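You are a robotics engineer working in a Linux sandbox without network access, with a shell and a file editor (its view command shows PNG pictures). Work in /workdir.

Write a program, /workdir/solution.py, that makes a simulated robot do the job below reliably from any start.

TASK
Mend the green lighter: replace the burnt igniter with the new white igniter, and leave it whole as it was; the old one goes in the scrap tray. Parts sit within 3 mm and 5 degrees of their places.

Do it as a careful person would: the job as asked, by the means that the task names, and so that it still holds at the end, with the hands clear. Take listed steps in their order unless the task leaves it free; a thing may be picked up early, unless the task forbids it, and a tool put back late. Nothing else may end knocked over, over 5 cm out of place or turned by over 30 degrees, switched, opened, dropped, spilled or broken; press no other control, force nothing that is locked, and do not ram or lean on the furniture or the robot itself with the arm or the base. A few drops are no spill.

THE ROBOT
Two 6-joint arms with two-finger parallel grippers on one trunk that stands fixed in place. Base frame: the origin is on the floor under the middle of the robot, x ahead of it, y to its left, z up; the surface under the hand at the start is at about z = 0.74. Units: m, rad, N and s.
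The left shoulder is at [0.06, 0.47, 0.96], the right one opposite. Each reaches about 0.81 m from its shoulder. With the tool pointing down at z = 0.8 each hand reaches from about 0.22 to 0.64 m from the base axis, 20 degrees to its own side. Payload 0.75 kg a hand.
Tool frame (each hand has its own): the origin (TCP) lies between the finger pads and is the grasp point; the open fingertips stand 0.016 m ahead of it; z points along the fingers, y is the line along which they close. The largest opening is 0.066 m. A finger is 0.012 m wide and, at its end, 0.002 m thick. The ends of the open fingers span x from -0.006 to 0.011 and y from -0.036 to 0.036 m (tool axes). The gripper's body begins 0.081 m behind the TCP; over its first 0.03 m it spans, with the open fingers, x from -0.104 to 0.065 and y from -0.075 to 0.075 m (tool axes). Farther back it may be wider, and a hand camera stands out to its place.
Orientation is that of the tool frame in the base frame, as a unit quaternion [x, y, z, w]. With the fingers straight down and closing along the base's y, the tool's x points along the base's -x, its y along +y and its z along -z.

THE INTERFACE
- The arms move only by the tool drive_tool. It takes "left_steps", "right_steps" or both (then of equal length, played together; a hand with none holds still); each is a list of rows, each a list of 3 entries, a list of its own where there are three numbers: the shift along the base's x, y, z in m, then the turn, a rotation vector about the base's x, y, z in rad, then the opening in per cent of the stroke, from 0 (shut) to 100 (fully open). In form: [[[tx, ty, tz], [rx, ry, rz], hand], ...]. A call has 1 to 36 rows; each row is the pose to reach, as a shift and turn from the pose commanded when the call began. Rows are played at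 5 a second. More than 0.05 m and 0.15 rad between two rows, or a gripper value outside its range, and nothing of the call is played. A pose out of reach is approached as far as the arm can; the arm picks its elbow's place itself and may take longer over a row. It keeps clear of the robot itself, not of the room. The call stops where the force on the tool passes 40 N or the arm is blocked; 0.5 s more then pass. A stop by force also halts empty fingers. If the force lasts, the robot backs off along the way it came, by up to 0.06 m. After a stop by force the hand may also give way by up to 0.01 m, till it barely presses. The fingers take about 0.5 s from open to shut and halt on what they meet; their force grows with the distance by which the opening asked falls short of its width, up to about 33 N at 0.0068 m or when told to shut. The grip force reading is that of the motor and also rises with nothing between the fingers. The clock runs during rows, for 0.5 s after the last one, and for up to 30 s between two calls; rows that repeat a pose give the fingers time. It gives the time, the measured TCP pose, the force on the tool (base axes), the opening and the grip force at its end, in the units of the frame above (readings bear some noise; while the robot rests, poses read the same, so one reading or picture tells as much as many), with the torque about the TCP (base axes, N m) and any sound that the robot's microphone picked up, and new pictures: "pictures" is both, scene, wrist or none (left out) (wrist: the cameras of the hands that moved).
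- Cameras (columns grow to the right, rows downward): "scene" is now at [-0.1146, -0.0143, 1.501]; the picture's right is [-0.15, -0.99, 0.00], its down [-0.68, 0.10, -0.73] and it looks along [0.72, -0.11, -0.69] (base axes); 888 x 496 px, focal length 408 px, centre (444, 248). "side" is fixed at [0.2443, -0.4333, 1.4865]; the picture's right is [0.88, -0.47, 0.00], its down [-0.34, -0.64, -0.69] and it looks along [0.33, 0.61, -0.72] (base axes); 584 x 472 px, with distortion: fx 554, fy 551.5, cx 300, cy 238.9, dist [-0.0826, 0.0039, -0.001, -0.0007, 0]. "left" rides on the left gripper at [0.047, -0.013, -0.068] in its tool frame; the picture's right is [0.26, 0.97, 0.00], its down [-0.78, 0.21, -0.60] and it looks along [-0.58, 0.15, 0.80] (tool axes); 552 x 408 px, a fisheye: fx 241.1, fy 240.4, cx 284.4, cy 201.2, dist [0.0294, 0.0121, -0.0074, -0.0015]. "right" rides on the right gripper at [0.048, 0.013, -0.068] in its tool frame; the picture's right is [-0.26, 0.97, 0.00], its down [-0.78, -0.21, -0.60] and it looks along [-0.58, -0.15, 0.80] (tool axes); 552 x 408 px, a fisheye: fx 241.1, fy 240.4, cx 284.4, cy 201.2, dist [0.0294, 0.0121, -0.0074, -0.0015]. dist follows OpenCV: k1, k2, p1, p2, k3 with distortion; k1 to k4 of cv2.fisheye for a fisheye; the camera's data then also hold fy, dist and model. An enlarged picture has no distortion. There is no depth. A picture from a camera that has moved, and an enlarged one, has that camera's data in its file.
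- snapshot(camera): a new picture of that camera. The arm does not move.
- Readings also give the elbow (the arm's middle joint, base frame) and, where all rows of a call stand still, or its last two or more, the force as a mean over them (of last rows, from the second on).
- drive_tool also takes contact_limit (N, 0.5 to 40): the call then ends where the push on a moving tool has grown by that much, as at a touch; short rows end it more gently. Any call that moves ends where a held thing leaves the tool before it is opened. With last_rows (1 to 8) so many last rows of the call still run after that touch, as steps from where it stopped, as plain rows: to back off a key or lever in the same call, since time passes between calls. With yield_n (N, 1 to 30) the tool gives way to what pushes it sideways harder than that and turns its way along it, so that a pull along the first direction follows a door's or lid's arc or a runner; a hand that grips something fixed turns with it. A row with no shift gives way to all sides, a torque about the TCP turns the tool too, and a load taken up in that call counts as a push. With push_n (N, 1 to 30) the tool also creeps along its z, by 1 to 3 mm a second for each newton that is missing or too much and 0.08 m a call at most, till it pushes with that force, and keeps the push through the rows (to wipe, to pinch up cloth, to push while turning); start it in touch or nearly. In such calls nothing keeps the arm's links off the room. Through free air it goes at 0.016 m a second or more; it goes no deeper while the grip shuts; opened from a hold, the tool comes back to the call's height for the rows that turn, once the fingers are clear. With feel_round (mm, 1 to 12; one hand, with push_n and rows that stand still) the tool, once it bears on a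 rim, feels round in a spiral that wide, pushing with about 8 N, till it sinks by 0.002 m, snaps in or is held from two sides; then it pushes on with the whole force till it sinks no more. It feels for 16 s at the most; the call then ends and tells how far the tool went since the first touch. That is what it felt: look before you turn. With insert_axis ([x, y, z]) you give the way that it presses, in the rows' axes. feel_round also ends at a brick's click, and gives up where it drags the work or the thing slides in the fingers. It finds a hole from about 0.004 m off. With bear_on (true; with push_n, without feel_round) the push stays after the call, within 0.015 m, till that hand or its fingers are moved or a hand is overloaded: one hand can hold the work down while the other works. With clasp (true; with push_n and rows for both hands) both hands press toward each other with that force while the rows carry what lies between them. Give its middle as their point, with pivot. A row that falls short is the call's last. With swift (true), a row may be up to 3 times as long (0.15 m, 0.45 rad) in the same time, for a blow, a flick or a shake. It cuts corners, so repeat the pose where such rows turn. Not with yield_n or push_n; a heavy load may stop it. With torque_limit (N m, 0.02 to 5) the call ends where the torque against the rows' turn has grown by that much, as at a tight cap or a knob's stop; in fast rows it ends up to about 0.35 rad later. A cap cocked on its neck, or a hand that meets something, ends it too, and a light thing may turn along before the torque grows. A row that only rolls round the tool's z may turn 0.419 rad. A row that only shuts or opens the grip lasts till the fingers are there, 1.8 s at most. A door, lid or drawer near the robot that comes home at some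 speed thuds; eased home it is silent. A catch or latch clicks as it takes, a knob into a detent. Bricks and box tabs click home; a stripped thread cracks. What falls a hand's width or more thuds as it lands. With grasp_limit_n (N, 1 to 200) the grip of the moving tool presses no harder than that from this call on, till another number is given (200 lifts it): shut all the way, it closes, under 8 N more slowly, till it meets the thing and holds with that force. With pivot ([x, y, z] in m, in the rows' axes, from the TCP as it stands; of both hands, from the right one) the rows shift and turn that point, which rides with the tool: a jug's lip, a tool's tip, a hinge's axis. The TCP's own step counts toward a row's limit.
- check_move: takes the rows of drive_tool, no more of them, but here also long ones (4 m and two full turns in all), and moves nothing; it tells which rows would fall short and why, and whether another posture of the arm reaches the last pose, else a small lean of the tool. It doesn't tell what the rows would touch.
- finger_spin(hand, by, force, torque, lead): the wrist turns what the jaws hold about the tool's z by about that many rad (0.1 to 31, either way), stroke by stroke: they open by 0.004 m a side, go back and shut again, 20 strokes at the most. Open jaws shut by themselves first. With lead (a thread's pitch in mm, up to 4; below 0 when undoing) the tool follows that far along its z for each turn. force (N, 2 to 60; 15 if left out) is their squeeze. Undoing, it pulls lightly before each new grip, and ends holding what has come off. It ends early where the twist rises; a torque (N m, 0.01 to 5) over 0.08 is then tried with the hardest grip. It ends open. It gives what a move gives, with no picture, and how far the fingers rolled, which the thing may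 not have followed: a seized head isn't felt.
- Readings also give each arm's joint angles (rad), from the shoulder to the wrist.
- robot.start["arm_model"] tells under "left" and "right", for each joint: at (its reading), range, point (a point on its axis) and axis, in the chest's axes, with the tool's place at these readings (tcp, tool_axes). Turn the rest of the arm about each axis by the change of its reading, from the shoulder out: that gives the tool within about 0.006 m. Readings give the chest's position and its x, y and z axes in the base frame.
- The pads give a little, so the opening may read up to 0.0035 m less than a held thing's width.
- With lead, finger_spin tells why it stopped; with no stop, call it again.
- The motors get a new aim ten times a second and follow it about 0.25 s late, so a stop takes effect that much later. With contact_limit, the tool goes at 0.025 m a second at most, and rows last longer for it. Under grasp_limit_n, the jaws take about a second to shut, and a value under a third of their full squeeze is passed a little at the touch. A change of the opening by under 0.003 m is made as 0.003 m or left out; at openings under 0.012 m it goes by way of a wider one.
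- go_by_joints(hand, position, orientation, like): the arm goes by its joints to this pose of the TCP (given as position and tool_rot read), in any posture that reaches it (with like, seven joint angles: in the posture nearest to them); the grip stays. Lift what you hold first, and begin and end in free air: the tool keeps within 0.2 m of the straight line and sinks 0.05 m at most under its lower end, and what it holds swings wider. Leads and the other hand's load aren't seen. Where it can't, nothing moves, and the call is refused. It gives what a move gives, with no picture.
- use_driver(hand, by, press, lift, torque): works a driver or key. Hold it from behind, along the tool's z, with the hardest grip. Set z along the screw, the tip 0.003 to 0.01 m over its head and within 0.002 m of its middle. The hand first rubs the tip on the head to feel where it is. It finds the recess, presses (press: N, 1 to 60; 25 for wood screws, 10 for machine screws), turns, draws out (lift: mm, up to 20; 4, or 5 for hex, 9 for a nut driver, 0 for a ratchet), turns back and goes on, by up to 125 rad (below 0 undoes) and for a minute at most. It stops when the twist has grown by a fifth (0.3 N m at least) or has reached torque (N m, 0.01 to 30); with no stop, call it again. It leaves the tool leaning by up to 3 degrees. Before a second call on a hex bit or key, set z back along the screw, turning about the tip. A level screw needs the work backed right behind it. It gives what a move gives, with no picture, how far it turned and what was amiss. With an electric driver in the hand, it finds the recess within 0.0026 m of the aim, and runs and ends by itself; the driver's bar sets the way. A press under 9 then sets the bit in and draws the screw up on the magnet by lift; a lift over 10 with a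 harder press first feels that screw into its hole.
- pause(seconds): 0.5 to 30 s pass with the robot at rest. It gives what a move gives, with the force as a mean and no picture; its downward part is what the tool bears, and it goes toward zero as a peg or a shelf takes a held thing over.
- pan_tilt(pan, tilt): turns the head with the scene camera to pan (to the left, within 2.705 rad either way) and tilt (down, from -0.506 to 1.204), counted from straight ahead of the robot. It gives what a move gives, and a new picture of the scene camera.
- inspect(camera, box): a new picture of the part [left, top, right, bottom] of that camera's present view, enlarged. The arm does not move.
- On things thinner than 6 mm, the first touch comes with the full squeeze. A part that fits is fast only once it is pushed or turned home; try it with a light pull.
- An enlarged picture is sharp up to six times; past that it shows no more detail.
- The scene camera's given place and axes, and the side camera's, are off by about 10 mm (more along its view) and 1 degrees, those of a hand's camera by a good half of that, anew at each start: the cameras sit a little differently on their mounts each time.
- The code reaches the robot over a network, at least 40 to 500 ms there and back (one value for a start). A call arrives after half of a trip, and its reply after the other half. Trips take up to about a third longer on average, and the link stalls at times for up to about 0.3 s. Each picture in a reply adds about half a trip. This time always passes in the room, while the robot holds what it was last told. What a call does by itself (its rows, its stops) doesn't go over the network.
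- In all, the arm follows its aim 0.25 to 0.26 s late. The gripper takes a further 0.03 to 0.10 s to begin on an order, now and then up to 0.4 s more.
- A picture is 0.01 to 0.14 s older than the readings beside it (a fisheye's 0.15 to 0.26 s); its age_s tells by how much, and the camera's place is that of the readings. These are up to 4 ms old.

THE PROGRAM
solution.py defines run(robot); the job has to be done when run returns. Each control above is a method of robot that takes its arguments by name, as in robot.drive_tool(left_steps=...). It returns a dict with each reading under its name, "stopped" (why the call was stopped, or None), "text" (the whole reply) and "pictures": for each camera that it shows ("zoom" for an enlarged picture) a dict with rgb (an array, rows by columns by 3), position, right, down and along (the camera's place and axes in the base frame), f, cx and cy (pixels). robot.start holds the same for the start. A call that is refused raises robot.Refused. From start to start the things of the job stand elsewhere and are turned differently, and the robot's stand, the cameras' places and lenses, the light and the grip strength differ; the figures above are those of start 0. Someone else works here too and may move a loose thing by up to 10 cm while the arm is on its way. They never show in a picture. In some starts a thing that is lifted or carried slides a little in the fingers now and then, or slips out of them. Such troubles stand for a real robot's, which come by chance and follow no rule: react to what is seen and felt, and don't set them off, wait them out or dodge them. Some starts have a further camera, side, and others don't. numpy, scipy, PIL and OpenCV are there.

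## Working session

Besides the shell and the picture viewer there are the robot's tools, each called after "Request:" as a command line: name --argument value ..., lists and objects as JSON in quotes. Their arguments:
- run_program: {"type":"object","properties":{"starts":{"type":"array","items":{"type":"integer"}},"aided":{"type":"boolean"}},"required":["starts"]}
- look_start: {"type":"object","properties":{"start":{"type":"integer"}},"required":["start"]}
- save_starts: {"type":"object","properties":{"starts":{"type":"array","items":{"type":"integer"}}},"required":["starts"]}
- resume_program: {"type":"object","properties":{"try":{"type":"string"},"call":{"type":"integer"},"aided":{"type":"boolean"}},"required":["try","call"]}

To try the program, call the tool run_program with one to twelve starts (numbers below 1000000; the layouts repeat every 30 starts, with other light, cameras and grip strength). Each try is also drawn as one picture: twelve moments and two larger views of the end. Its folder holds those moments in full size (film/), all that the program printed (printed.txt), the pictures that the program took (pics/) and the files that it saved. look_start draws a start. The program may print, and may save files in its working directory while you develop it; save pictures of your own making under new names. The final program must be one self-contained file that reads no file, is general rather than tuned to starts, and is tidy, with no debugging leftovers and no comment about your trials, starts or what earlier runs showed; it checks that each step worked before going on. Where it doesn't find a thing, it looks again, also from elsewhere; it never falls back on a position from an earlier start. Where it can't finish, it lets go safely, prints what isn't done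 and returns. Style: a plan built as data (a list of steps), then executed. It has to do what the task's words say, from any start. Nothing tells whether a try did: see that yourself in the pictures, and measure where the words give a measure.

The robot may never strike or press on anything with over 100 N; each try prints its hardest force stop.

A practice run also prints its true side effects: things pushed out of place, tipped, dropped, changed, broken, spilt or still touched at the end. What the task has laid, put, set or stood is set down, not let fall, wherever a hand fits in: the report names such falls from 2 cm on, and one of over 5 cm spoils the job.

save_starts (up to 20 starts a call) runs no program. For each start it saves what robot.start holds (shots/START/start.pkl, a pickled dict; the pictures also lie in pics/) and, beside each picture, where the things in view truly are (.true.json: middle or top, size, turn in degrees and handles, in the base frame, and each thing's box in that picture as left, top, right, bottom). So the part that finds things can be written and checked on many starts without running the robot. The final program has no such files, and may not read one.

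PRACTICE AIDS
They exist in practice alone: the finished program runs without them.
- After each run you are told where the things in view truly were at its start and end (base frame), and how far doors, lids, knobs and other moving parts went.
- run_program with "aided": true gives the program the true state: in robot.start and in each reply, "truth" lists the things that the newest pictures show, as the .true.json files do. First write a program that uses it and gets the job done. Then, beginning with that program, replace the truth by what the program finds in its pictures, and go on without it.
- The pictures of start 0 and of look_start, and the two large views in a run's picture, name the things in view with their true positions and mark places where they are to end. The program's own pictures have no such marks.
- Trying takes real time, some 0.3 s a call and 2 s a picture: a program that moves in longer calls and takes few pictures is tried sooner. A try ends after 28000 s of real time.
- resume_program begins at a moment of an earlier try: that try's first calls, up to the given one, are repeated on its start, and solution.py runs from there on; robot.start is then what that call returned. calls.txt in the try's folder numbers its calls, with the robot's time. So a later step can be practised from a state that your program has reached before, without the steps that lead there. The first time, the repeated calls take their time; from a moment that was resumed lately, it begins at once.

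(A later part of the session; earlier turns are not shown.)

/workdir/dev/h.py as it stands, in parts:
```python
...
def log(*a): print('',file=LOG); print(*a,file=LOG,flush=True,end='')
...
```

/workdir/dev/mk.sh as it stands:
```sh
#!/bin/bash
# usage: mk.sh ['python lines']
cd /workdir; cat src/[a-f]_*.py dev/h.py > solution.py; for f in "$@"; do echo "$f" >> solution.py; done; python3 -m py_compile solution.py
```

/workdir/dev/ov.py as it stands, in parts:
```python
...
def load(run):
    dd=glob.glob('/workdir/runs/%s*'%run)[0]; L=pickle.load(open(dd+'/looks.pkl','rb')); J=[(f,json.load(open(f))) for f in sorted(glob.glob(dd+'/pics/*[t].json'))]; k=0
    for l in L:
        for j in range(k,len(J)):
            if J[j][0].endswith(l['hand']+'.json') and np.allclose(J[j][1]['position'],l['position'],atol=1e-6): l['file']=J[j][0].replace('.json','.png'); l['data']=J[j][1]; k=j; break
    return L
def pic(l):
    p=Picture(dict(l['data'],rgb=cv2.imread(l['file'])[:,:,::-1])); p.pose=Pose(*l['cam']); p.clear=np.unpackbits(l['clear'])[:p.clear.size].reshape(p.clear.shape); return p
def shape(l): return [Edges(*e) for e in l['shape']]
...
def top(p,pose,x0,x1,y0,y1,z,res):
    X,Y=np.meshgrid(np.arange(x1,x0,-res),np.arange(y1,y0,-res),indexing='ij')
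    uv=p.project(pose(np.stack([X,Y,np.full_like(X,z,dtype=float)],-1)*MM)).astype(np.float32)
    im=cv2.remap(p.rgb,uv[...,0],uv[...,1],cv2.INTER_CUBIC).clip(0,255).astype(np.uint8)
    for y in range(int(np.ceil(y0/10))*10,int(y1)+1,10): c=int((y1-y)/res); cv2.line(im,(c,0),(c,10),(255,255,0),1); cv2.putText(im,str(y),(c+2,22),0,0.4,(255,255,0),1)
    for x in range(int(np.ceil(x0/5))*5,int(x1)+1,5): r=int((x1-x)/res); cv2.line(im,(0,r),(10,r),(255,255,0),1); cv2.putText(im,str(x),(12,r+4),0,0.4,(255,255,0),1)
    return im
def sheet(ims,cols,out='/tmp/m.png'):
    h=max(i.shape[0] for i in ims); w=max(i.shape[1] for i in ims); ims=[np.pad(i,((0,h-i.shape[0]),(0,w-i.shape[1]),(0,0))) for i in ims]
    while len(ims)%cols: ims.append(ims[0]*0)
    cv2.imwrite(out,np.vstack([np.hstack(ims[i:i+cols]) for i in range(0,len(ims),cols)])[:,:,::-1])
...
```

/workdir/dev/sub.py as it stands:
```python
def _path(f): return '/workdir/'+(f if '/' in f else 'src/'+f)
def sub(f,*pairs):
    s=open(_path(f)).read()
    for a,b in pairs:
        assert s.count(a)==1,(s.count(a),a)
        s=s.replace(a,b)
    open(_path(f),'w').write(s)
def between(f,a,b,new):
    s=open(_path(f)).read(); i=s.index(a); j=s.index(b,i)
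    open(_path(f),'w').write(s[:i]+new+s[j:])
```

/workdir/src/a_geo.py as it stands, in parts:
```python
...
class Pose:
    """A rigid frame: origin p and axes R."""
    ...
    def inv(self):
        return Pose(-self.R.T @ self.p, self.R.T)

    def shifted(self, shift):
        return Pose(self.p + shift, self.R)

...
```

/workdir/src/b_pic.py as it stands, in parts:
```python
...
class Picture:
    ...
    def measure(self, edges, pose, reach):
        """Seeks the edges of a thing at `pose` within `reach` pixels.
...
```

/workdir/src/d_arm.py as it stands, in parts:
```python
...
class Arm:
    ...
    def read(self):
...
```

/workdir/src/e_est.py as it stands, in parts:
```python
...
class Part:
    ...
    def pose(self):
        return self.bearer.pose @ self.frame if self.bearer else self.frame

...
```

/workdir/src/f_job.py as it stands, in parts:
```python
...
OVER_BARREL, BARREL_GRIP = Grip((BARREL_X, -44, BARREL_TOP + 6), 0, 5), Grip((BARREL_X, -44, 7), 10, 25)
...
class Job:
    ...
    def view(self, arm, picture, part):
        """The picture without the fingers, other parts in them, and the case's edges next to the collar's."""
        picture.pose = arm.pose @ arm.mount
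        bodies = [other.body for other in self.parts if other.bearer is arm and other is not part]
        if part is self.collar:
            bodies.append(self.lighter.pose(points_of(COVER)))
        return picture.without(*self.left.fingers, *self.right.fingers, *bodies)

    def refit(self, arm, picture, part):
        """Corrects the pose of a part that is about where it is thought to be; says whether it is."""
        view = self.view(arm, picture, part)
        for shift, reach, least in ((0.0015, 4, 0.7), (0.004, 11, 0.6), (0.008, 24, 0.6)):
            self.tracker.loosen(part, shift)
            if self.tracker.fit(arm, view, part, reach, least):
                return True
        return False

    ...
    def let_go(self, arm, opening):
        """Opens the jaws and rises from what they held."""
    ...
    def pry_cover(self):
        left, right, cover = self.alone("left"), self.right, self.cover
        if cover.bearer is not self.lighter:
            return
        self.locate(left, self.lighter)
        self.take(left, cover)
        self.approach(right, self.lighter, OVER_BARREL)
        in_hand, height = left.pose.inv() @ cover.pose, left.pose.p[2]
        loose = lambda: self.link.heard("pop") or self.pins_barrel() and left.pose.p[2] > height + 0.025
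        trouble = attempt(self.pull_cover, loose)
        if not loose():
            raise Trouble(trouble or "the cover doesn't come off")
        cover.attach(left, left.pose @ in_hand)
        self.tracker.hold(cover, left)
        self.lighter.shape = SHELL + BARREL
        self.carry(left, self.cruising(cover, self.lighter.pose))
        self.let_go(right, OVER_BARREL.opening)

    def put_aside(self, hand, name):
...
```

View /tmp/m.png

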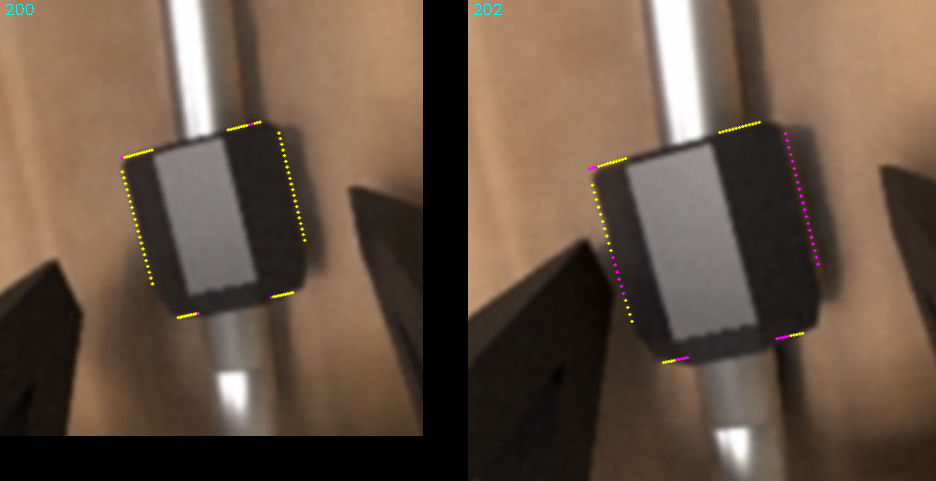

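```bash
cd /workdir && cat > /tmp/q.py <<'E'
import sys; sys.argv=['x']
exec(open('/workdir/dev/ov.py').read())
import os
rows=[]
for dd in sorted(glob.glob('/workdir/runs/0[67][05689]_start*')):
    run=os.path.basename(dd)
    if not os.path.exists(dd+'/looks.pkl') or run<'068': continue
    try: L=load(run)
    except Exception as e: continue
    seen=set()
    for i,l in enumerate(L):
        if l['part']!='collar' or 'file' not in l or l['n'] in seen: continue
        seen.add(l['n']); p=pic(l); pose=Pose(*l['pose']); out=[]
        light=p.rgb.sum(2)
        for ch in (-light/25, -np.log(light+60)*12, -np.log(light+30)*10, -np.sqrt(light)*1.2):
            p.channels['dark']=ch; res=[]
            for r in (2,11):
                m=[p.measure(e,pose,r) for e in shape(l)]; off=np.concatenate([a[2] for a in m]); f=np.concatenate([a[3] for a in m])
                res.append(np.mean(f&(np.abs(off)<1)) if len(f) else 0)
            # false accept: shifted by 4 mm
            m=[p.measure(e,pose.shifted([0.005,0.005,0]),2) for e in shape(l)]; off=np.concatenate([a[2] for a in m]); f=np.concatenate([a[3] for a in m])
            res.append(np.mean(f&(np.abs(off)<1)) if len(f) else 0); out+=res
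        rows.append((run,i,out))
A=np.array([r[2] for r in rows]); print(len(A))
for q in (0,2,5,10,25,50,100): print(q,np.percentile(A,q,axis=0).round(2))
for r in sorted(rows,key=lambda r:r[2][0])[:10]: print(r[0],r[1],np.round(r[2],2))
E
python3 /tmp/q.py
```

```text
95
0 [0.21 0.21 0.   0.2  0.2  0.   0.21 0.21 0.   0.19 0.19 0.  ]
2 [0.57 0.54 0.   0.55 0.51 0.   0.54 0.54 0.   0.55 0.49 0.  ]
5 [0.7  0.59 0.   0.69 0.59 0.   0.69 0.6  0.   0.72 0.59 0.  ]
10 [0.79 0.62 0.   0.77 0.68 0.   0.77 0.69 0.   0.79 0.64 0.  ]
25 [0.88 0.73 0.   0.84 0.77 0.   0.84 0.78 0.   0.85 0.75 0.  ]
50 [0.94 0.8  0.   0.92 0.85 0.   0.91 0.84 0.   0.93 0.84 0.  ]
100 [1.   1.   0.22 1.   1.   0.16 1.   1.   0.16 1.   1.   0.17]
068_start39 169 [0.21 0.21 0.   0.2  0.2  0.   0.21 0.21 0.   0.19 0.19 0.  ]
076_start61 202 [0.55 0.55 0.   0.59 0.59 0.   0.59 0.59 0.   0.57 0.57 0.  ]
068_start39 174 [0.57 0.57 0.   0.57 0.57 0.   0.56 0.56 0.   0.57 0.57 0.  ]
070_start44 160 [0.63 0.59 0.   0.4  0.4  0.   0.4  0.4  0.   0.44 0.4  0.  ]
076_start61 229 [0.66 0.58 0.   0.69 0.6  0.   0.67 0.6  0.   0.71 0.62 0.  ]
068_start34 183 [0.71 0.49 0.   0.7  0.52 0.   0.7  0.6  0.   0.72 0.5  0.  ]
070_start42 180 [0.74 0.62 0.   0.78 0.7  0.   0.76 0.69 0.   0.79 0.67 0.  ]
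076_start64 203 [0.76 0.59 0.   0.84 0.7  0.   0.84 0.71 0.   0.83 0.64 0.  ]
075_start46 187 [0.77 0.65 0.   0.78 0.67 0.03 0.77 0.67 0.03 0.77 0.65 0.  ]
070_start44 183 [0.78 0.64 0.   0.77 0.77 0.   0.76 0.76 0.   0.79 0.79 0.  ]
```

```bash
cd /workdir && cat > /tmp/e.py <<'E'
exec(open('dev/sub.py').read())
sub('f_job.py',
('''        view = self.view(arm, picture, part)
        for shift, reach, least in ((0.0015, 4, 0.7), (0.004, 11, 0.6), (0.008, 24, 0.6)):
''','''        view, trials = self.view(arm, picture, part), [(0.0015, 4, 0.7), (0.004, 11, 0.6), (0.008, 24, 0.6)]
        if part is self.collar:
            trials.append((0.0, 4, 0.5))  # it is black, and its edges fade in its shadow
        for shift, reach, least in trials:
'''),
('''        self.let_go(right, OVER_BARREL.opening)
''','''        self.let_go(right, 17)
'''))
E
python3 /tmp/e.py && cp -r src old/src_077 && bash dev/mk.sh && diff -r src old/src_076
```

```text
diff -r src/f_job.py old/src_076/f_job.py
70,73c70,71
<         view, trials = self.view(arm, picture, part), [(0.0015, 4, 0.7), (0.004, 11, 0.6), (0.008, 24, 0.6)]
<         if part is self.collar:
<             trials.append((0.0, 4, 0.5))  # it is black, and its edges fade in its shadow
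<         for shift, reach, least in trials:
---
>         view = self.view(arm, picture, part)
>         for shift, reach, least in ((0.0015, 4, 0.7), (0.004, 11, 0.6), (0.008, 24, 0.6)):
454c452
<         self.let_go(right, 17)
---
>         self.let_go(right, OVER_BARREL.opening)
```

Request:
run_program --starts '[65,66,67,68,69,70]' --aided true

```text
start 65: the program ran to its end; ended at 541 s after 429 calls; force stops 0; side effects: none; picture: runs/077_start65/film.png
truly, at the start (base frame, m): white igniter middle [0.485, 0.284, 0.757], turned -90.0 degrees; red trigger middle [0.575, 0.171, 0.764], turned -90.0 degrees; green case cover middle [0.572, 0.202, 0.771], turned -90.0 degrees; nose collar middle [0.565, 0.116, 0.764], turned 88.0 degrees; scrap tray top [0.485, -0.135, 0.755], turned -90.0 degrees; scrap tray middle [0.485, -0.135, 0.762], turned -90.0 degrees; green lighter middle [0.572, 0.146, 0.76], turned -90.0 degrees; gas lighter board middle [0.555, 0.12, 0.745], turned -90.0 degrees
truly, at the end (base frame, m): white igniter middle [0.578, 0.21, 0.766], turned -90.0 degrees; red trigger middle [0.575, 0.172, 0.764], turned -90.0 degrees; green case cover middle [0.572, 0.202, 0.771], turned -90.0 degrees; nose collar middle [0.565, 0.116, 0.764], turned 179.0 degrees; burnt igniter middle [0.484, -0.134, 0.761], turned -90.0 degrees; scrap tray top [0.485, -0.135, 0.755], turned -90.0 degrees; scrap tray middle [0.485, -0.135, 0.762], turned -90.0 degrees; green lighter middle [0.572, 0.146, 0.76], turned -90.0 degrees; gas lighter board middle [0.555, 0.12, 0.745], turned -90.0 degrees
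MENDED
0@0 1@12 2@43 f18 3@94 f8 4@127 5@139 6@171 7@201 8@238 9@278 f14 10@332 f22 11@401 12@428 cpu 19

start 66: the program ran to its end; ended at 498 s after 431 calls; force stops 0; side effects: none; picture: runs/077_start66/film.png
truly, at the start (base frame, m): white igniter middle [0.485, 0.285, 0.757], turned -90.0 degrees; red trigger middle [0.574, 0.172, 0.764], turned -90.0 degrees; green case cover middle [0.572, 0.202, 0.771], turned -90.0 degrees; nose collar middle [0.565, 0.116, 0.764], turned 88.0 degrees; scrap tray top [0.485, -0.135, 0.755], turned -90.0 degrees; scrap tray middle [0.485, -0.135, 0.762], turned -90.0 degrees; gas lighter board middle [0.555, 0.12, 0.745], turned -90.0 degrees; green lighter middle [0.572, 0.146, 0.76], turned -90.0 degrees
truly, at the end (base frame, m): white igniter middle [0.58, 0.211, 0.766], turned -90.0 degrees; red trigger middle [0.576, 0.172, 0.764], turned -90.0 degrees; green case cover middle [0.574, 0.203, 0.771], turned -90.0 degrees; nose collar middle [0.566, 0.116, 0.764], turned 180.0 degrees; burnt igniter middle [0.485, -0.132, 0.761], turned -90.0 degrees; scrap tray top [0.485, -0.135, 0.755], turned -90.0 degrees; scrap tray middle [0.485, -0.135, 0.762], turned -90.0 degrees; green lighter middle [0.573, 0.147, 0.76], turned -90.0 degrees; gas lighter board middle [0.555, 0.12, 0.745], turned -90.0 degrees
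TROUBLE 7 call 202 the new igniter isn't where it should be
MENDED
0@0 1@12 2@39 f20 3@92 f6 4@127 5@139 6@166 7@197 8@238 9@279 f8 10@330 f18 11@403 12@430 cpu 21

start 67: the program ran to its end; ended at 526 s after 406 calls; force stops 0; side effects: none; picture: runs/077_start67/film.png
truly, at the start (base frame, m): white igniter middle [0.485, 0.284, 0.757], turned -90.0 degrees; red trigger middle [0.575, 0.171, 0.764], turned -90.0 degrees; green case cover middle [0.572, 0.202, 0.771], turned -90.0 degrees; nose collar middle [0.565, 0.116, 0.764], turned 88.0 degrees; scrap tray top [0.485, -0.135, 0.755], turned -90.0 degrees; scrap tray middle [0.485, -0.135, 0.762], turned -90.0 degrees; gas lighter board middle [0.555, 0.12, 0.745], turned -90.0 degrees; green lighter middle [0.572, 0.146, 0.76], turned -90.0 degrees
truly, at the end (base frame, m): white igniter middle [0.58, 0.207, 0.766], turned -90.0 degrees; red trigger middle [0.576, 0.169, 0.764], turned -90.0 degrees; green case cover middle [0.574, 0.199, 0.771], turned -90.0 degrees; nose collar middle [0.566, 0.113, 0.764], turned 179.0 degrees; burnt igniter middle [0.484, -0.134, 0.761], turned -90.0 degrees; scrap tray top [0.485, -0.135, 0.755], turned -90.0 degrees; scrap tray middle [0.485, -0.135, 0.762], turned -90.0 degrees; green lighter middle [0.574, 0.143, 0.76], turned -91.0 degrees; gas lighter board middle [0.555, 0.12, 0.745], turned -90.0 degrees
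MENDED
0@0 1@12 2@46 f20 3@103 f8 4@136 5@149 6@177 7@207 8@242 9@273 f4 10@313 f22 11@378 12@405 cpu 20

start 68: the program ran to its end; ended at 551 s after 441 calls; force stops 0; side effects: none; picture: runs/077_start68/film.png
truly, at the start (base frame, m): white igniter middle [0.485, 0.284, 0.757], turned -90.0 degrees; red trigger middle [0.575, 0.171, 0.764], turned -90.0 degrees; green case cover middle [0.572, 0.202, 0.771], turned -90.0 degrees; nose collar middle [0.565, 0.116, 0.764], turned 88.0 degrees; scrap tray top [0.485, -0.135, 0.755], turned -90.0 degrees; scrap tray middle [0.485, -0.135, 0.762], turned -90.0 degrees; gas lighter board middle [0.555, 0.12, 0.745], turned -90.0 degrees; green lighter middle [0.572, 0.146, 0.76], turned -90.0 degrees
truly, at the end (base frame, m): white igniter middle [0.578, 0.211, 0.766], turned -90.0 degrees; red trigger middle [0.575, 0.173, 0.764], turned -90.0 degrees; green case cover middle [0.572, 0.203, 0.771], turned -90.0 degrees; nose collar middle [0.566, 0.117, 0.764], turned -180.0 degrees; burnt igniter middle [0.483, -0.134, 0.761], turned -90.0 degrees; scrap tray top [0.485, -0.135, 0.755], turned -90.0 degrees; scrap tray middle [0.485, -0.135, 0.762], turned -90.0 degrees; green lighter middle [0.572, 0.147, 0.76], turned -90.0 degrees; gas lighter board middle [0.555, 0.12, 0.745], turned -90.0 degrees
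MENDED
0@0 1@12 2@51 f24 3@112 f6 4@143 5@154 6@186 7@217 8@256 9@295 f10 10@342 f24 11@409 12@440 cpu 20

start 69: the program ran to its end; ended at 646 s after 521 calls; force stops 0; side effects: none; picture: runs/077_start69/film.png
truly, at the start (base frame, m): white igniter middle [0.485, 0.284, 0.757], turned -90.0 degrees; red trigger middle [0.575, 0.171, 0.764], turned -90.0 degrees; green case cover middle [0.572, 0.202, 0.771], turned -90.0 degrees; nose collar middle [0.565, 0.116, 0.764], turned 88.0 degrees; scrap tray top [0.485, -0.135, 0.755], turned -90.0 degrees; scrap tray middle [0.485, -0.135, 0.762], turned -90.0 degrees; gas lighter board middle [0.555, 0.12, 0.745], turned -90.0 degrees; green lighter middle [0.572, 0.146, 0.76], turned -90.0 degrees
truly, at the end (base frame, m): red trigger middle [0.574, 0.169, 0.764], turned -89.0 degrees; green case cover middle [0.572, 0.2, 0.771], turned -90.0 degrees; nose collar middle [0.565, 0.113, 0.764], turned 0.0 degrees; burnt igniter middle [0.485, -0.135, 0.761], turned -90.0 degrees; scrap tray top [0.485, -0.135, 0.755], turned -90.0 degrees; scrap tray middle [0.485, -0.135, 0.762], turned -90.0 degrees; green lighter middle [0.572, 0.144, 0.76], turned -90.0 degrees; gas lighter board middle [0.555, 0.12, 0.745], turned -90.0 degrees
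TROUBLE 1 call 28 a move was stopped: stopped in row 4 (left hand): the held thing left the tool; the commanded pose is now the measured one
TROUBLE 9 call 322 a move was stopped: stopped in row 4 (left hand): the held thing left the tool; the commanded pose is now the measured one
TROUBLE 9 call 344 a move was stopped: stopped in row 2 (left hand): the held thing left the tool; the commanded pose is now the measured one
MENDED
0@0 1@12 2@57 f14 3@104 f8 4@137 5@149 6@176 7@205 8@259 9@292 f10 10@430 f20 11@493 12@520 cpu 23

start 70: the program ran to its end; ended at 510 s after 418 calls; force stops 0; side effects: none; picture: runs/077_start70/film.png
truly, at the start (base frame, m): white igniter middle [0.485, 0.284, 0.757], turned -90.0 degrees; red trigger middle [0.575, 0.171, 0.764], turned -90.0 degrees; green case cover middle [0.572, 0.202, 0.771], turned -90.0 degrees; nose collar middle [0.565, 0.116, 0.764], turned 88.0 degrees; scrap tray top [0.485, -0.135, 0.755], turned -90.0 degrees; scrap tray middle [0.485, -0.135, 0.762], turned -90.0 degrees; green lighter middle [0.572, 0.146, 0.76], turned -90.0 degrees; gas lighter board middle [0.555, 0.12, 0.745], turned -90.0 degrees
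truly, at the end (base frame, m): white igniter middle [0.58, 0.208, 0.766], turned -91.0 degrees; red trigger middle [0.576, 0.17, 0.764], turned -90.0 degrees; green case cover middle [0.574, 0.2, 0.771], turned -91.0 degrees; nose collar middle [0.566, 0.114, 0.764], turned 178.0 degrees; burnt igniter middle [0.481, -0.134, 0.761], turned -93.0 degrees; scrap tray top [0.485, -0.135, 0.755], turned -90.0 degrees; scrap tray middle [0.485, -0.135, 0.762], turned -90.0 degrees; green lighter middle [0.573, 0.144, 0.76], turned -91.0 degrees; gas lighter board middle [0.555, 0.12, 0.745], turned -90.0 degrees
MENDED
0@0 1@12 2@42 f24 3@99 f6 4@130 5@142 6@169 7@206 8@246 9@278 f12 10@322 f20 11@389 12@417 cpu 19
```

```bash
cd /workdir && grep -n 'TRUTH\|===\|!!!\|heard' runs/077_start69/log.txt | cut -c1-260 | tail -42; grep -n -B12 -A12 'TROUBLE' runs/077_start66/log.txt | cut -c1-230
```

```text
47:!!! TROUBLE a move was stopped: stopped in row 4 (left hand): the held thing left the tool; the commanded pose is now the measured one
51:=== 1 lay the lighter where both hands reach it (call 31)
86:   TRUTH white ign [485 284 757] y-90 t0 | red trigg [357 -20 753] y-90 t0 | green cas [355 10 760] y-91 t0 | nose coll [347 -76 753] y87 t90 | scrap tra [485 -135 762] y-90 t0 | green lig [354 -46 749] y-91 t0 |
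87:=== 2 pull the collar off the case (call 57)
132:  #92 t124 R n2 tip[353.5 -75.0 747.9] F[-3 8 14] w23.6 heard: pop e[-23 26 4 -17 7 6]
148:   TRUTH white ign [485 284 757] y-90 t0 | red trigg [357 -21 753] y-94 t0 | green cas [356 10 760] y-93 t0 | nose coll [342 -166 752] y-4 t90 | scrap tra [485 -135 762] y-90 t0 | green lig [353 -46 749] y-93 t0 |
150:=== 3 pry the cover off (call 104)
186:  #132 t173 L n2 tip[370.9 -30.2 776.3] F[-1 5 -3] w49.6 heard: pop e[4 -26 -11 17 -2 -12]
192:   TRUTH white ign [485 284 757] y-90 t0 | red trigg [360 -23 753] y-95 t0 | green cas [357 6 795] y-94 t2 | nose coll [341 -165 752] y-4 t90 | scrap tra [485 -135 762] y-90 t0 | green lig [356 -48 749] y-94 t0 |
194:=== 4 put the cover aside (call 137)
209:   TRUTH white ign [485 284 757] y-90 t0 | red trigg [360 -23 753] y-95 t0 | green cas [365 197 746] y-90 t0 | nose coll [341 -165 752] y-4 t90 | scrap tra [485 -135 762] y-90 t0 | green lig [356 -48 749] y-94 t0 | gas tank [358 60 752] y-94 t0 | burnt ign
210:=== 5 take the trigger out (call 149)
246:   TRUTH white ign [485 284 757] y-90 t0 | red trigg [364 -232 747] y-91 t0 | green cas [365 197 746] y-90 t0 | nose coll [341 -165 752] y-4 t90 | scrap tra [485 -135 762] y-90 t0 | green lig [357 -46 749] y-94 t0 | gas tank [359 62 752] y-94 t0 | burnt ig
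247:=== 6 put the burnt igniter in the scrap tray (call 176)
287:   TRUTH white ign [485 284 757] y-90 t0 | red trigg [364 -232 747] y-91 t0 | green cas [365 197 746] y-90 t0 | nose coll [341 -165 752] y-4 t90 | scrap tra [485 -135 762] y-90 t0 | green lig [358 -46 749] y-95 t0 | gas tank [361 63 752] y-95 t0 | burnt ig
288:=== 7 fit the new igniter (call 205)
340:   TRUTH white ign [370 16 758] y-94 t4 | red trigg [364 -232 747] y-91 t0 | green cas [365 197 746] y-90 t0 | nose coll [341 -165 752] y-4 t90 | scrap tra [485 -135 762] y-90 t0 | green lig [359 -46 749] y-95 t0 | gas tank [361 63 752] y-95 t0 | burnt ign
362:   TRUTH white ign [371 17 756] y-94 t3 | red trigg [364 -232 747] y-91 t0 | green cas [365 197 746] y-90 t0 | nose coll [341 -165 752] y-4 t90 | scrap tra [485 -135 762] y-90 t0 | green lig [360 -46 749] y-95 t0 | gas tank [362 63 752] y-95 t0 | burnt ign
368:   TRUTH white ign [371 17 755] y-94 t0 | red trigg [364 -232 747] y-91 t0 | green cas [365 197 746] y-90 t0 | nose coll [341 -165 752] y-4 t90 | scrap tra [485 -135 762] y-90 t0 | green lig [360 -46 749] y-95 t0 | gas tank [362 63 752] y-95 t0 | burnt ign
370:=== 8 fit the trigger (call 259)
415:   TRUTH white ign [371 17 755] y-95 t0 | red trigg [365 -20 754] y-95 t2 | green cas [365 197 746] y-90 t0 | nose coll [341 -165 752] y-4 t90 | scrap tra [485 -135 762] y-90 t0 | green lig [360 -46 749] y-95 t0 | gas tank [363 63 752] y-95 t0 | burnt ign 
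421:   TRUTH white ign [371 17 755] y-95 t0 | red trigg [365 -21 753] y-95 t0 | green cas [365 197 746] y-90 t0 | nose coll [341 -165 752] y-4 t90 | scrap tra [485 -135 762] y-90 t0 | green lig [360 -46 749] y-95 t0 | gas tank [362 63 752] y-95 t0 | burnt ign 
423:=== 9 close the cover (call 292)
466:   TRUTH white ign [371 17 755] y-95 t0 | red trigg [365 -21 753] y-95 t0 | green cas [372 12 764] y-101 t10 | nose coll [341 -165 752] y-4 t90 | scrap tra [485 -135 762] y-90 t0 | green lig [360 -46 749] y-95 t0 | gas tank [362 63 752] y-95 t0 | burnt ign
467:!!! TROUBLE a move was stopped: stopped in row 4 (left hand): the held thing left the tool; the commanded pose is now the measured one
471:=== 9 close the cover (call 325)
498:   TRUTH white ign [370 17 755] y-95 t0 | red trigg [364 -21 753] y-95 t0 | green cas [370 11 764] y-103 t11 | nose coll [341 -165 752] y-4 t90 | scrap tra [485 -135 762] y-90 t0 | green lig [359 -46 749] y-95 t0 | gas tank [362 63 752] y-95 t0 | burnt ign
499:!!! TROUBLE a move was stopped: stopped in row 2 (left hand): the held thing left the tool; the commanded pose is now the measured one
503:=== 9 close the cover (call 347)
538:   TRUTH white ign [371 18 757] y-95 t5 | red trigg [363 -20 755] y-94 t5 | green cas [365 10 763] y-95 t5 | nose coll [341 -166 752] y-5 t90 | scrap tra [485 -135 762] y-90 t0 | green lig [358 -46 751] y-95 t5 | gas tank [362 63 755] y-95 t5 | burnt ign [
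557:   TRUTH white ign [369 17 756] y-95 t5 | red trigg [362 -21 755] y-96 t5 | green cas [363 9 762] y-96 t5 | nose coll [339 -169 754] y-6 t89 | scrap tra [485 -135 762] y-90 t0 | green lig [357 -46 751] y-95 t5 | gas tank [361 63 754] y-95 t5 | burnt ign [4
584:   TRUTH white ign [368 17 755] y-95 t0 | red trigg [361 -21 753] y-95 t0 | green cas [361 8 764] y-95 t3 | nose coll [339 -170 752] y-5 t90 | scrap tra [485 -135 762] y-90 t0 | green lig [356 -46 749] y-95 t0 | gas tank [359 63 754] y-95 t7 | burnt ign [4
601:   TRUTH white ign [368 17 755] y-95 t1 | red trigg [361 -21 754] y-95 t1 | green cas [361 9 761] y-96 t1 | nose coll [339 -170 752] y-5 t90 | scrap tra [485 -135 762] y-90 t0 | green lig [356 -46 749] y-95 t1 | gas tank [359 63 752] y-95 t1 | burnt ign [4
614:  #426 t523 L n2 tip[367.0 19.1 764.2] F[3 -5 16] w15.6 heard: snap e[0 45 4 0 2 7]
619:   TRUTH white ign [368 16 755] y-95 t0 | red trigg [361 -22 753] y-95 t0 | green cas [361 9 760] y-95 t0 | nose coll [339 -170 752] y-5 t90 | scrap tra [485 -135 762] y-90 t0 | green lig [356 -47 749] y-95 t0 | gas tank [359 62 752] y-95 t0 | burnt ign [4
621:=== 10 push the collar home (call 430)
689:  #482 t595 L n2 tip[371.1 10.0 749.3] F[6 10 -7] w48.8 heard: snap e[31 -31 -15 11 -1 -18]
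703:   TRUTH white ign [377 21 755] y-96 t0 | red trigg [369 -16 753] y-96 t0 | green cas [370 14 760] y-97 t0 | nose coll [354 -71 753] y-6 t90 | scrap tra [485 -135 762] y-90 t0 | green lig [364 -41 749] y-96 t0 | gas tank [359 62 752] y-95 t0 | burnt ign [4
705:=== 11 put the lighter back (call 493)
741:   TRUTH white ign [578 207 766] y-90 t0 | red trigg [574 169 764] y-89 t0 | green cas [572 200 771] y-90 t0 | nose coll [565 113 764] y0 t90 | scrap tra [485 -135 762] y-90 t0 | green lig [572 144 760] y-90 t0 | gas tank [359 62 752] y-95 t0 | burnt ign [
742:=== 12 take the hands clear (call 520)
744:   TRUTH white ign [578 207 766] y-90 t0 | red trigg [574 169 764] y-89 t0 | green cas [572 200 771] y-90 t0 | nose coll [565 113 764] y0 t90 | scrap tra [485 -135 762] y-90 t0 | green lig [572 144 760] y-90 t0 | gas tank [359 62 752] y-95 t0 | burnt ign [
270-   TRUTH white ign [485 285 757] y-90 t0 | red trigg [367 -232 747] y-90 t0 | green cas [369 199 746] y-90 t0 | nose coll [352 -164 752] y178 t90 | scrap tra [485 -135 762] y-90 t0 | green lig [367 -44 749] y-92 t0 | gas tank 
271-=== 7 fit the new igniter (call 197)
272-  #198 t235 R n10 tip[330.3 -295.3 909.1] F[7 3 -2] w65.8  e[-19 8 14 31 -7 -59] miss [0.3 4.7 9.1 0.7 -0.9 -0.7] 
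273-  #199 t237 L n8 tip[478.2 321.3 835.4] F[-9 0 1] w65.8  e[-10 16 -15 16 4 -17] miss [-6.4 1.2 -12.8 -0.4 1.3 -0.2] 
274-    fit[89] #200 L board r11 ok 1.00 n104 chi0 d[0.2 -1.1 0.6 -0.1 -0.1 -0.1] tipd[-0.1 0.9 -0.2] 
275-    seek new igniter 0.85 [486.2 288.3 751.0][0.0 0.0 0.0]
276-    fit[90] #200 L new igniter r4 ok 0.94 n99 chi0 d[0.1 0.0 0.3 -0.0 0.1 0.0] tipd[-0.2 0.1 -0.3] [486.2 288.5 751.0][0.0 0.0 -0.0]
277-  #201 t240 L n3 tip[484.9 289.8 808.7] F[-8 3 2] w22.4  e[-6 16 -13 28 -5 -29] miss [-1.3 1.4 -0.4 0.4 0.5 0.2] 
278-    fit[91] #202 L new igniter r4 NO 0.04 n4 chi2 d[0.0 -0.0 0.0 0.0 0.0 0.0] tipd[0.0 0.0 0.0] 
279-    fit[92] #202 L new igniter r11 NO 0.16 n17 chi2 d[0.0 -0.0 0.0 0.0 0.0 0.0] tipd[0.0 0.0 0.0] 
280-    fit[93] #202 L new igniter r24 NO 0.17 n18 chi1 d[0.0 -0.0 0.0 0.0 0.0 0.0] tipd[0.0 0.0 0.0] 
281-   TRUTH white ign [466 234 757] y-92 t0 | red trigg [367 -232 747] y-90 t0 | green cas [369 199 746] y-90 t0 | nose coll [352 -164 752] y178 t90 | scrap tra [485 -135 762] y-90 t0 | green lig [367 -44 749] y-92 t0 | gas tank 
282:!!! TROUBLE the new igniter isn't where it should be
283-=== 7 fit the new igniter (call 202)
284-  #203 t242 L n4 tip[489.1 322.6 851.3] F[2 -1 -6] w66.0  e[-11 -27 -6 23 1 -31] miss [3.0 -0.8 3.1 -0.1 -0.6 0.0] 
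285-    fit[94] #204 L board r11 ok 1.00 n124 chi0 d[-0.0 0.1 -0.2 0.0 -0.0 -0.0] tipd[0.0 -0.1 0.1] 
286-    seek new igniter 0.87 [467.0 236.5 751.0][0.0 0.0 0.0]
287-    fit[95] #204 L new igniter r4 ok 0.96 n101 chi0 d[0.4 1.3 0.2 -0.0 0.0 -1.7] tipd[-0.1 -0.1 -0.1] [467.3 237.7 751.0][-0.0 0.0 -1.7]
288-  #205 t245 L n6 tip[466.3 240.8 806.3] F[-8 3 3] w22.1  e[-1 11 -7 31 -13 -26] miss [-1.0 3.1 -2.8 0.3 0.7 -0.2] 
289-    fit[96] #206 L new igniter r4 ok 0.94 n99 chi0 d[0.0 -0.9 -0.2 0.0 -0.0 -0.7] tipd[0.1 0.1 0.2] [467.3 236.9 751.0][-0.0 0.0 -2.4]
290-    fit[97] #206 L board r6 ok 0.99 n66 chi0 d[0.0 0.0 -0.0 0.0 0.0 0.0] tipd[-0.0 -0.0 -0.0] 
291-  #207 t246 L n2 tip[467.4 236.2 784.7] F[0 0 3] w22.1  e[-4 11 3 36 -8 -36] miss [0.1 -0.7 -0.3 0.2 -0.1 0.0] 
292-    fit[98] #208 L new igniter r4 ok 0.92 n97 chi0 d[-0.1 0.2 0.0 -0.0 0.0 0.3] tipd[0.0 0.0 -0.0] [467.2 237.1 751.0][-0.0 0.0 -2.0]
293-    fit[99] #208 L board r6 ok 1.00 n61 chi0 d[-0.0 0.0 -0.1 -0.0 0.0 0.0] tipd[0.1 0.1 0.0] 
294-  #209 t247 L n2 tip[467.6 236.9 771.2] F[-2 1 4] w22.1  e[-10 10 5 41 -7 -43] miss [0.3 -0.3 -0.8 0.3 -0.0 0.1] 
```

View /workdir/runs/077_start69/film.png

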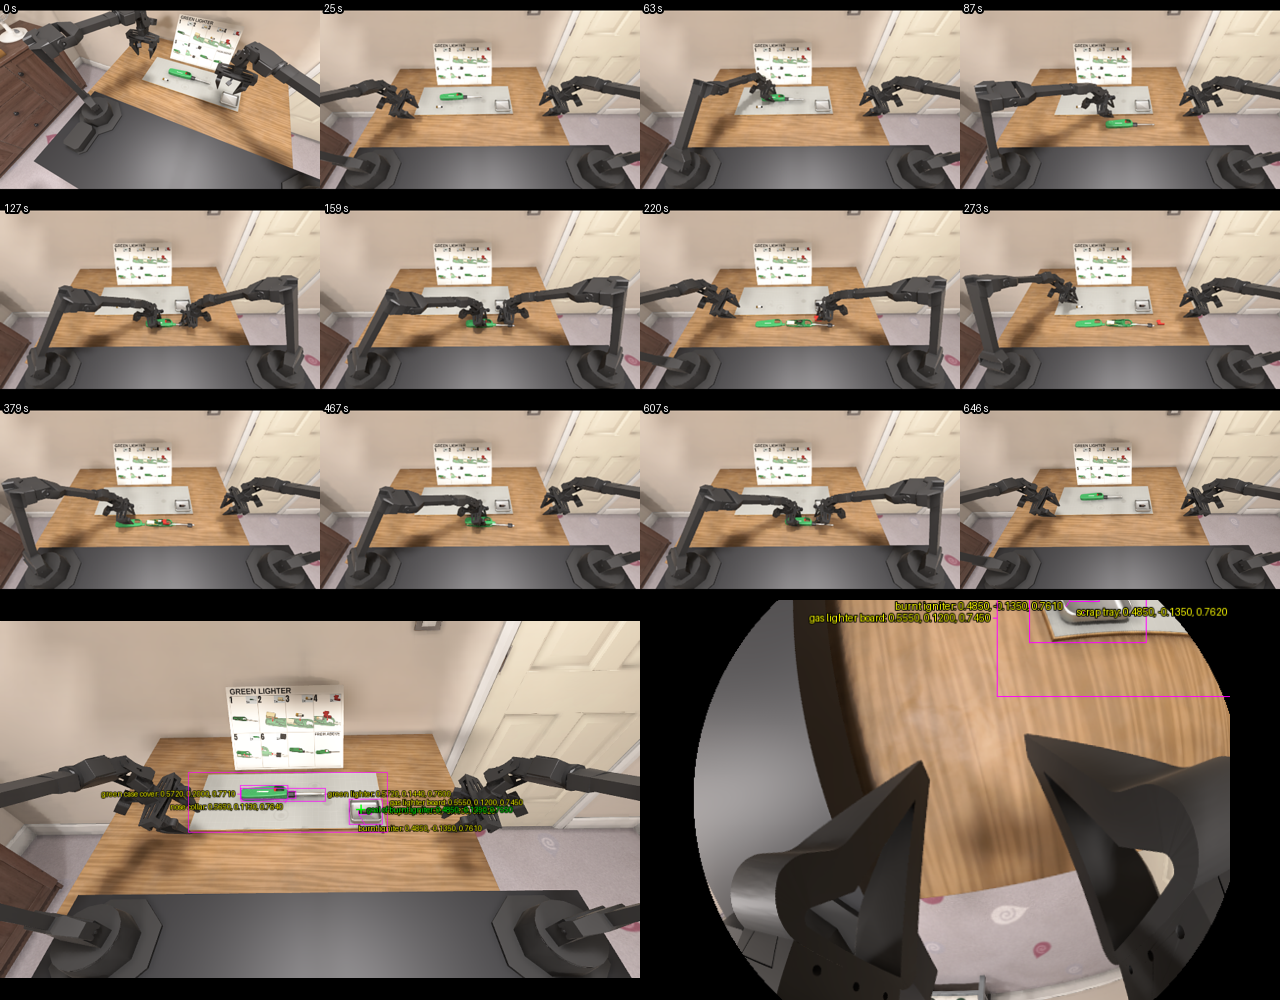

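```bash
cd /workdir && python3 - <<'E'
import sys; sys.argv=['x']
exec(open('/workdir/dev/ov.py').read())
L=load('077_start69')
print(L[0]['truth'].get('nose collar')); print(L[-1]['truth'].get('nose collar'))
ims=[]
for run in ('077_start69','077_start65','076_start63'):
    L=load(run)
    idx=[i for i,l in enumerate(L) if l['part']=='lighter' and l['hand']=='left' and 'file' in l and l['pose'][0][0]>0.5 and l['pose'][0][2]<0.753]
    def dist(i):
        l=L[i]; return np.linalg.norm(Pose(*l['pose']).inv()(l['cam'][0])-Pose(*L[idx[-1]]['pose']).inv()(L[idx[-1]]['cam'][0]))
    a=min([i for i in idx if i<40],key=dist); print(run,a,idx[-1],dist(a))
    for i in (a,idx[-1]):
        l=L[i]; ims.append(top(pic(l),Pose(*l['pose']),-30,25,-55,0,25,0.15))
sheet(ims,2)
E
```

```text
{'name': 'nose collar', 'centre': [0.565, 0.116, 0.764], 'size': [0.024, 0.024, 0.026], 'yaw': 88.0, 'tilt': 90, 'foot_top_z': [0.752, 0.776]}
{'name': 'nose collar', 'centre': [0.565, 0.113, 0.764], 'size': [0.024, 0.024, 0.026], 'yaw': 0.0, 'tilt': 90, 'foot_top_z': [0.747, 0.781]}
077_start69 18 264 0.009691320048127358
077_start65 8 198 0.00738377780333215
076_start63 8 205 0.005362516310010634
```

View /tmp/m.png

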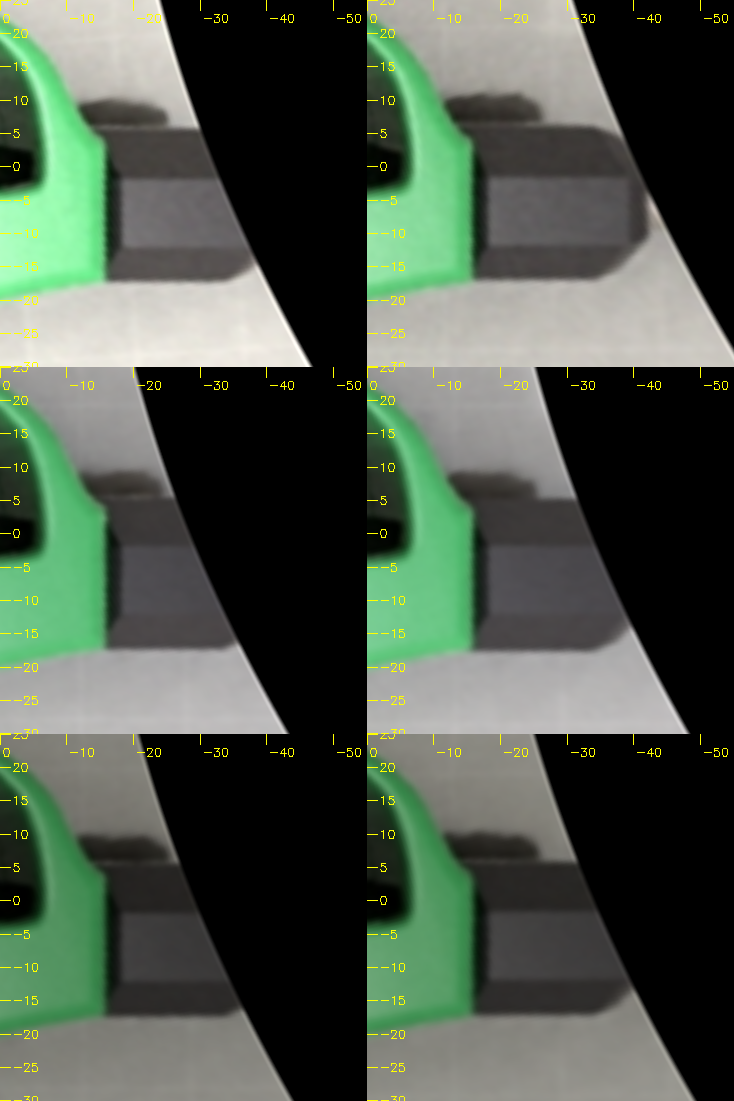

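```bash
cd /workdir && python3 - <<'E'
import pickle,glob
for d in sorted(glob.glob('runs/07[567]_start*')):
    L=pickle.load(open(d+'/looks.pkl','rb')); last=None; out=[]
    for l in L:
        t=l['truth'].get('nose collar')
        if not t: continue
        h=round((t['foot_top_z'][1]-t['foot_top_z'][0])*1000); k=(h//3,round(t['yaw']/45)%8)
        if k!=last: out.append('#%d h%d y%d t%d'%(l['n'],h,t['yaw'],t['tilt'])); last=k
    print(d[5:],' | '.join(out[:3]),'...',' | '.join(out[-3:]),' END h%d y%d'%(h,t['yaw']))
E
```

```text
075_start45 #5 h24 y88 t90 | #24 h24 y5 t90 | #31 h24 y-139 t90 ... #341 h24 y170 t90 | #365 h25 y-103 t89 | #376 h24 y172 t90  END h24 y179
075_start46 #5 h24 y88 t90 | #28 h24 y144 t90 | #35 h24 y-10 t90 ... #92 h24 y-6 t90 | #385 h25 y-33 t90 | #396 h24 y175 t90  END h24 y179
075_start47 #5 h24 y88 t90 | #24 h24 y169 t90 | #31 h25 y-69 t90 ... #66 h24 y22 t90 | #78 h25 y83 t90 | #91 h24 y-2 t90  END h24 y-5
075_start48 #5 h24 y88 t90 | #35 h25 y139 t90 | #42 h24 y88 t90 ... #63 h24 y3 t90 | #95 h25 y135 t90 | #108 h24 y-3 t90  END h24 y-5
075_start49 #5 h24 y88 t90 | #24 h24 y10 t90 | #31 h25 y128 t90 ... #398 h24 y176 t90 | #415 h25 y-18 t90 | #422 h24 y178 t90  END h24 y178
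075_start60 #5 h24 y88 t90 | #24 h24 y169 t90 | #31 h25 y122 t90 ... #371 h24 y176 t90 | #388 h25 y-157 t90 | #396 h24 y178 t90  END h24 y178
076_start47 #5 h24 y88 t90 | #52 h24 y-176 t90 | #62 h24 y61 t90 ... #87 h24 y2 t90 | #411 h25 y-79 t89 | #422 h24 y173 t90  END h24 y177
076_start48 #5 h24 y88 t90 | #36 h24 y173 t90 | #43 h25 y130 t91 ... #360 h25 y173 t90 | #384 h25 y-141 t89 | #395 h24 y174 t90  END h24 y179
076_start61 #5 h24 y88 t90 | #31 h25 y-139 t90 | #38 h24 y88 t90 ... #112 h24 y-3 t90 | #446 h24 y-143 t90 | #457 h24 y172 t90  END h24 y179
076_start62 #5 h24 y88 t90 | #24 h24 y59 t90 | #32 h24 y84 t90 ... #69 h24 y3 t90 | #103 h25 y146 t90 | #116 h34 y178 t90  END h34 y180
076_start63 #5 h24 y88 t90 | #24 h24 y167 t90 | #31 h25 y13 t90 ... #387 h24 y3 t90 | #408 h24 y-113 t90 | #415 h24 y2 t90  END h24 y2
076_start64 #5 h24 y88 t90 | #36 h24 y10 t90 | #45 h24 y84 t90 ... #395 h24 y43 t90 | #419 h25 y-113 t89 | #430 h24 y172 t90  END h24 y179
077_start65 #5 h24 y88 t90 | #28 h24 y58 t90 | #35 h24 y-28 t90 ... #97 h24 y-3 t90 | #393 h25 y-104 t89 | #404 h24 y176 t90  END h24 y179
077_start66 #5 h24 y88 t90 | #24 h24 y9 t90 | #39 h24 y88 t90 ... #62 h24 y-49 t90 | #82 h25 y166 t90 | #95 h34 y-179 t90  END h34 y180
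077_start67 #5 h24 y88 t90 | #32 h24 y10 t90 | #39 h25 y129 t90 ... #381 h24 y176 t90 | #398 h24 y-95 t90 | #405 h24 y179 t90  END h24 y179
077_start68 #5 h24 y88 t90 | #36 h24 y130 t90 | #43 h24 y179 t90 ... #371 h24 y-67 t90 | #401 h25 y-96 t89 | #412 h24 y175 t90  END h24 y-180
077_start69 #5 h24 y88 t90 | #24 h24 y42 t90 | #33 h24 y84 t90 ... #94 h25 y150 t90 | #107 h24 y-4 t90 | #370 h35 y-5 t90  END h34 y0
077_start70 #5 h24 y88 t90 | #28 h24 y171 t90 | #35 h25 y120 t91 ... #392 h24 y172 t90 | #409 h24 y-80 t90 | #417 h24 y178 t90  END h24 y178
```

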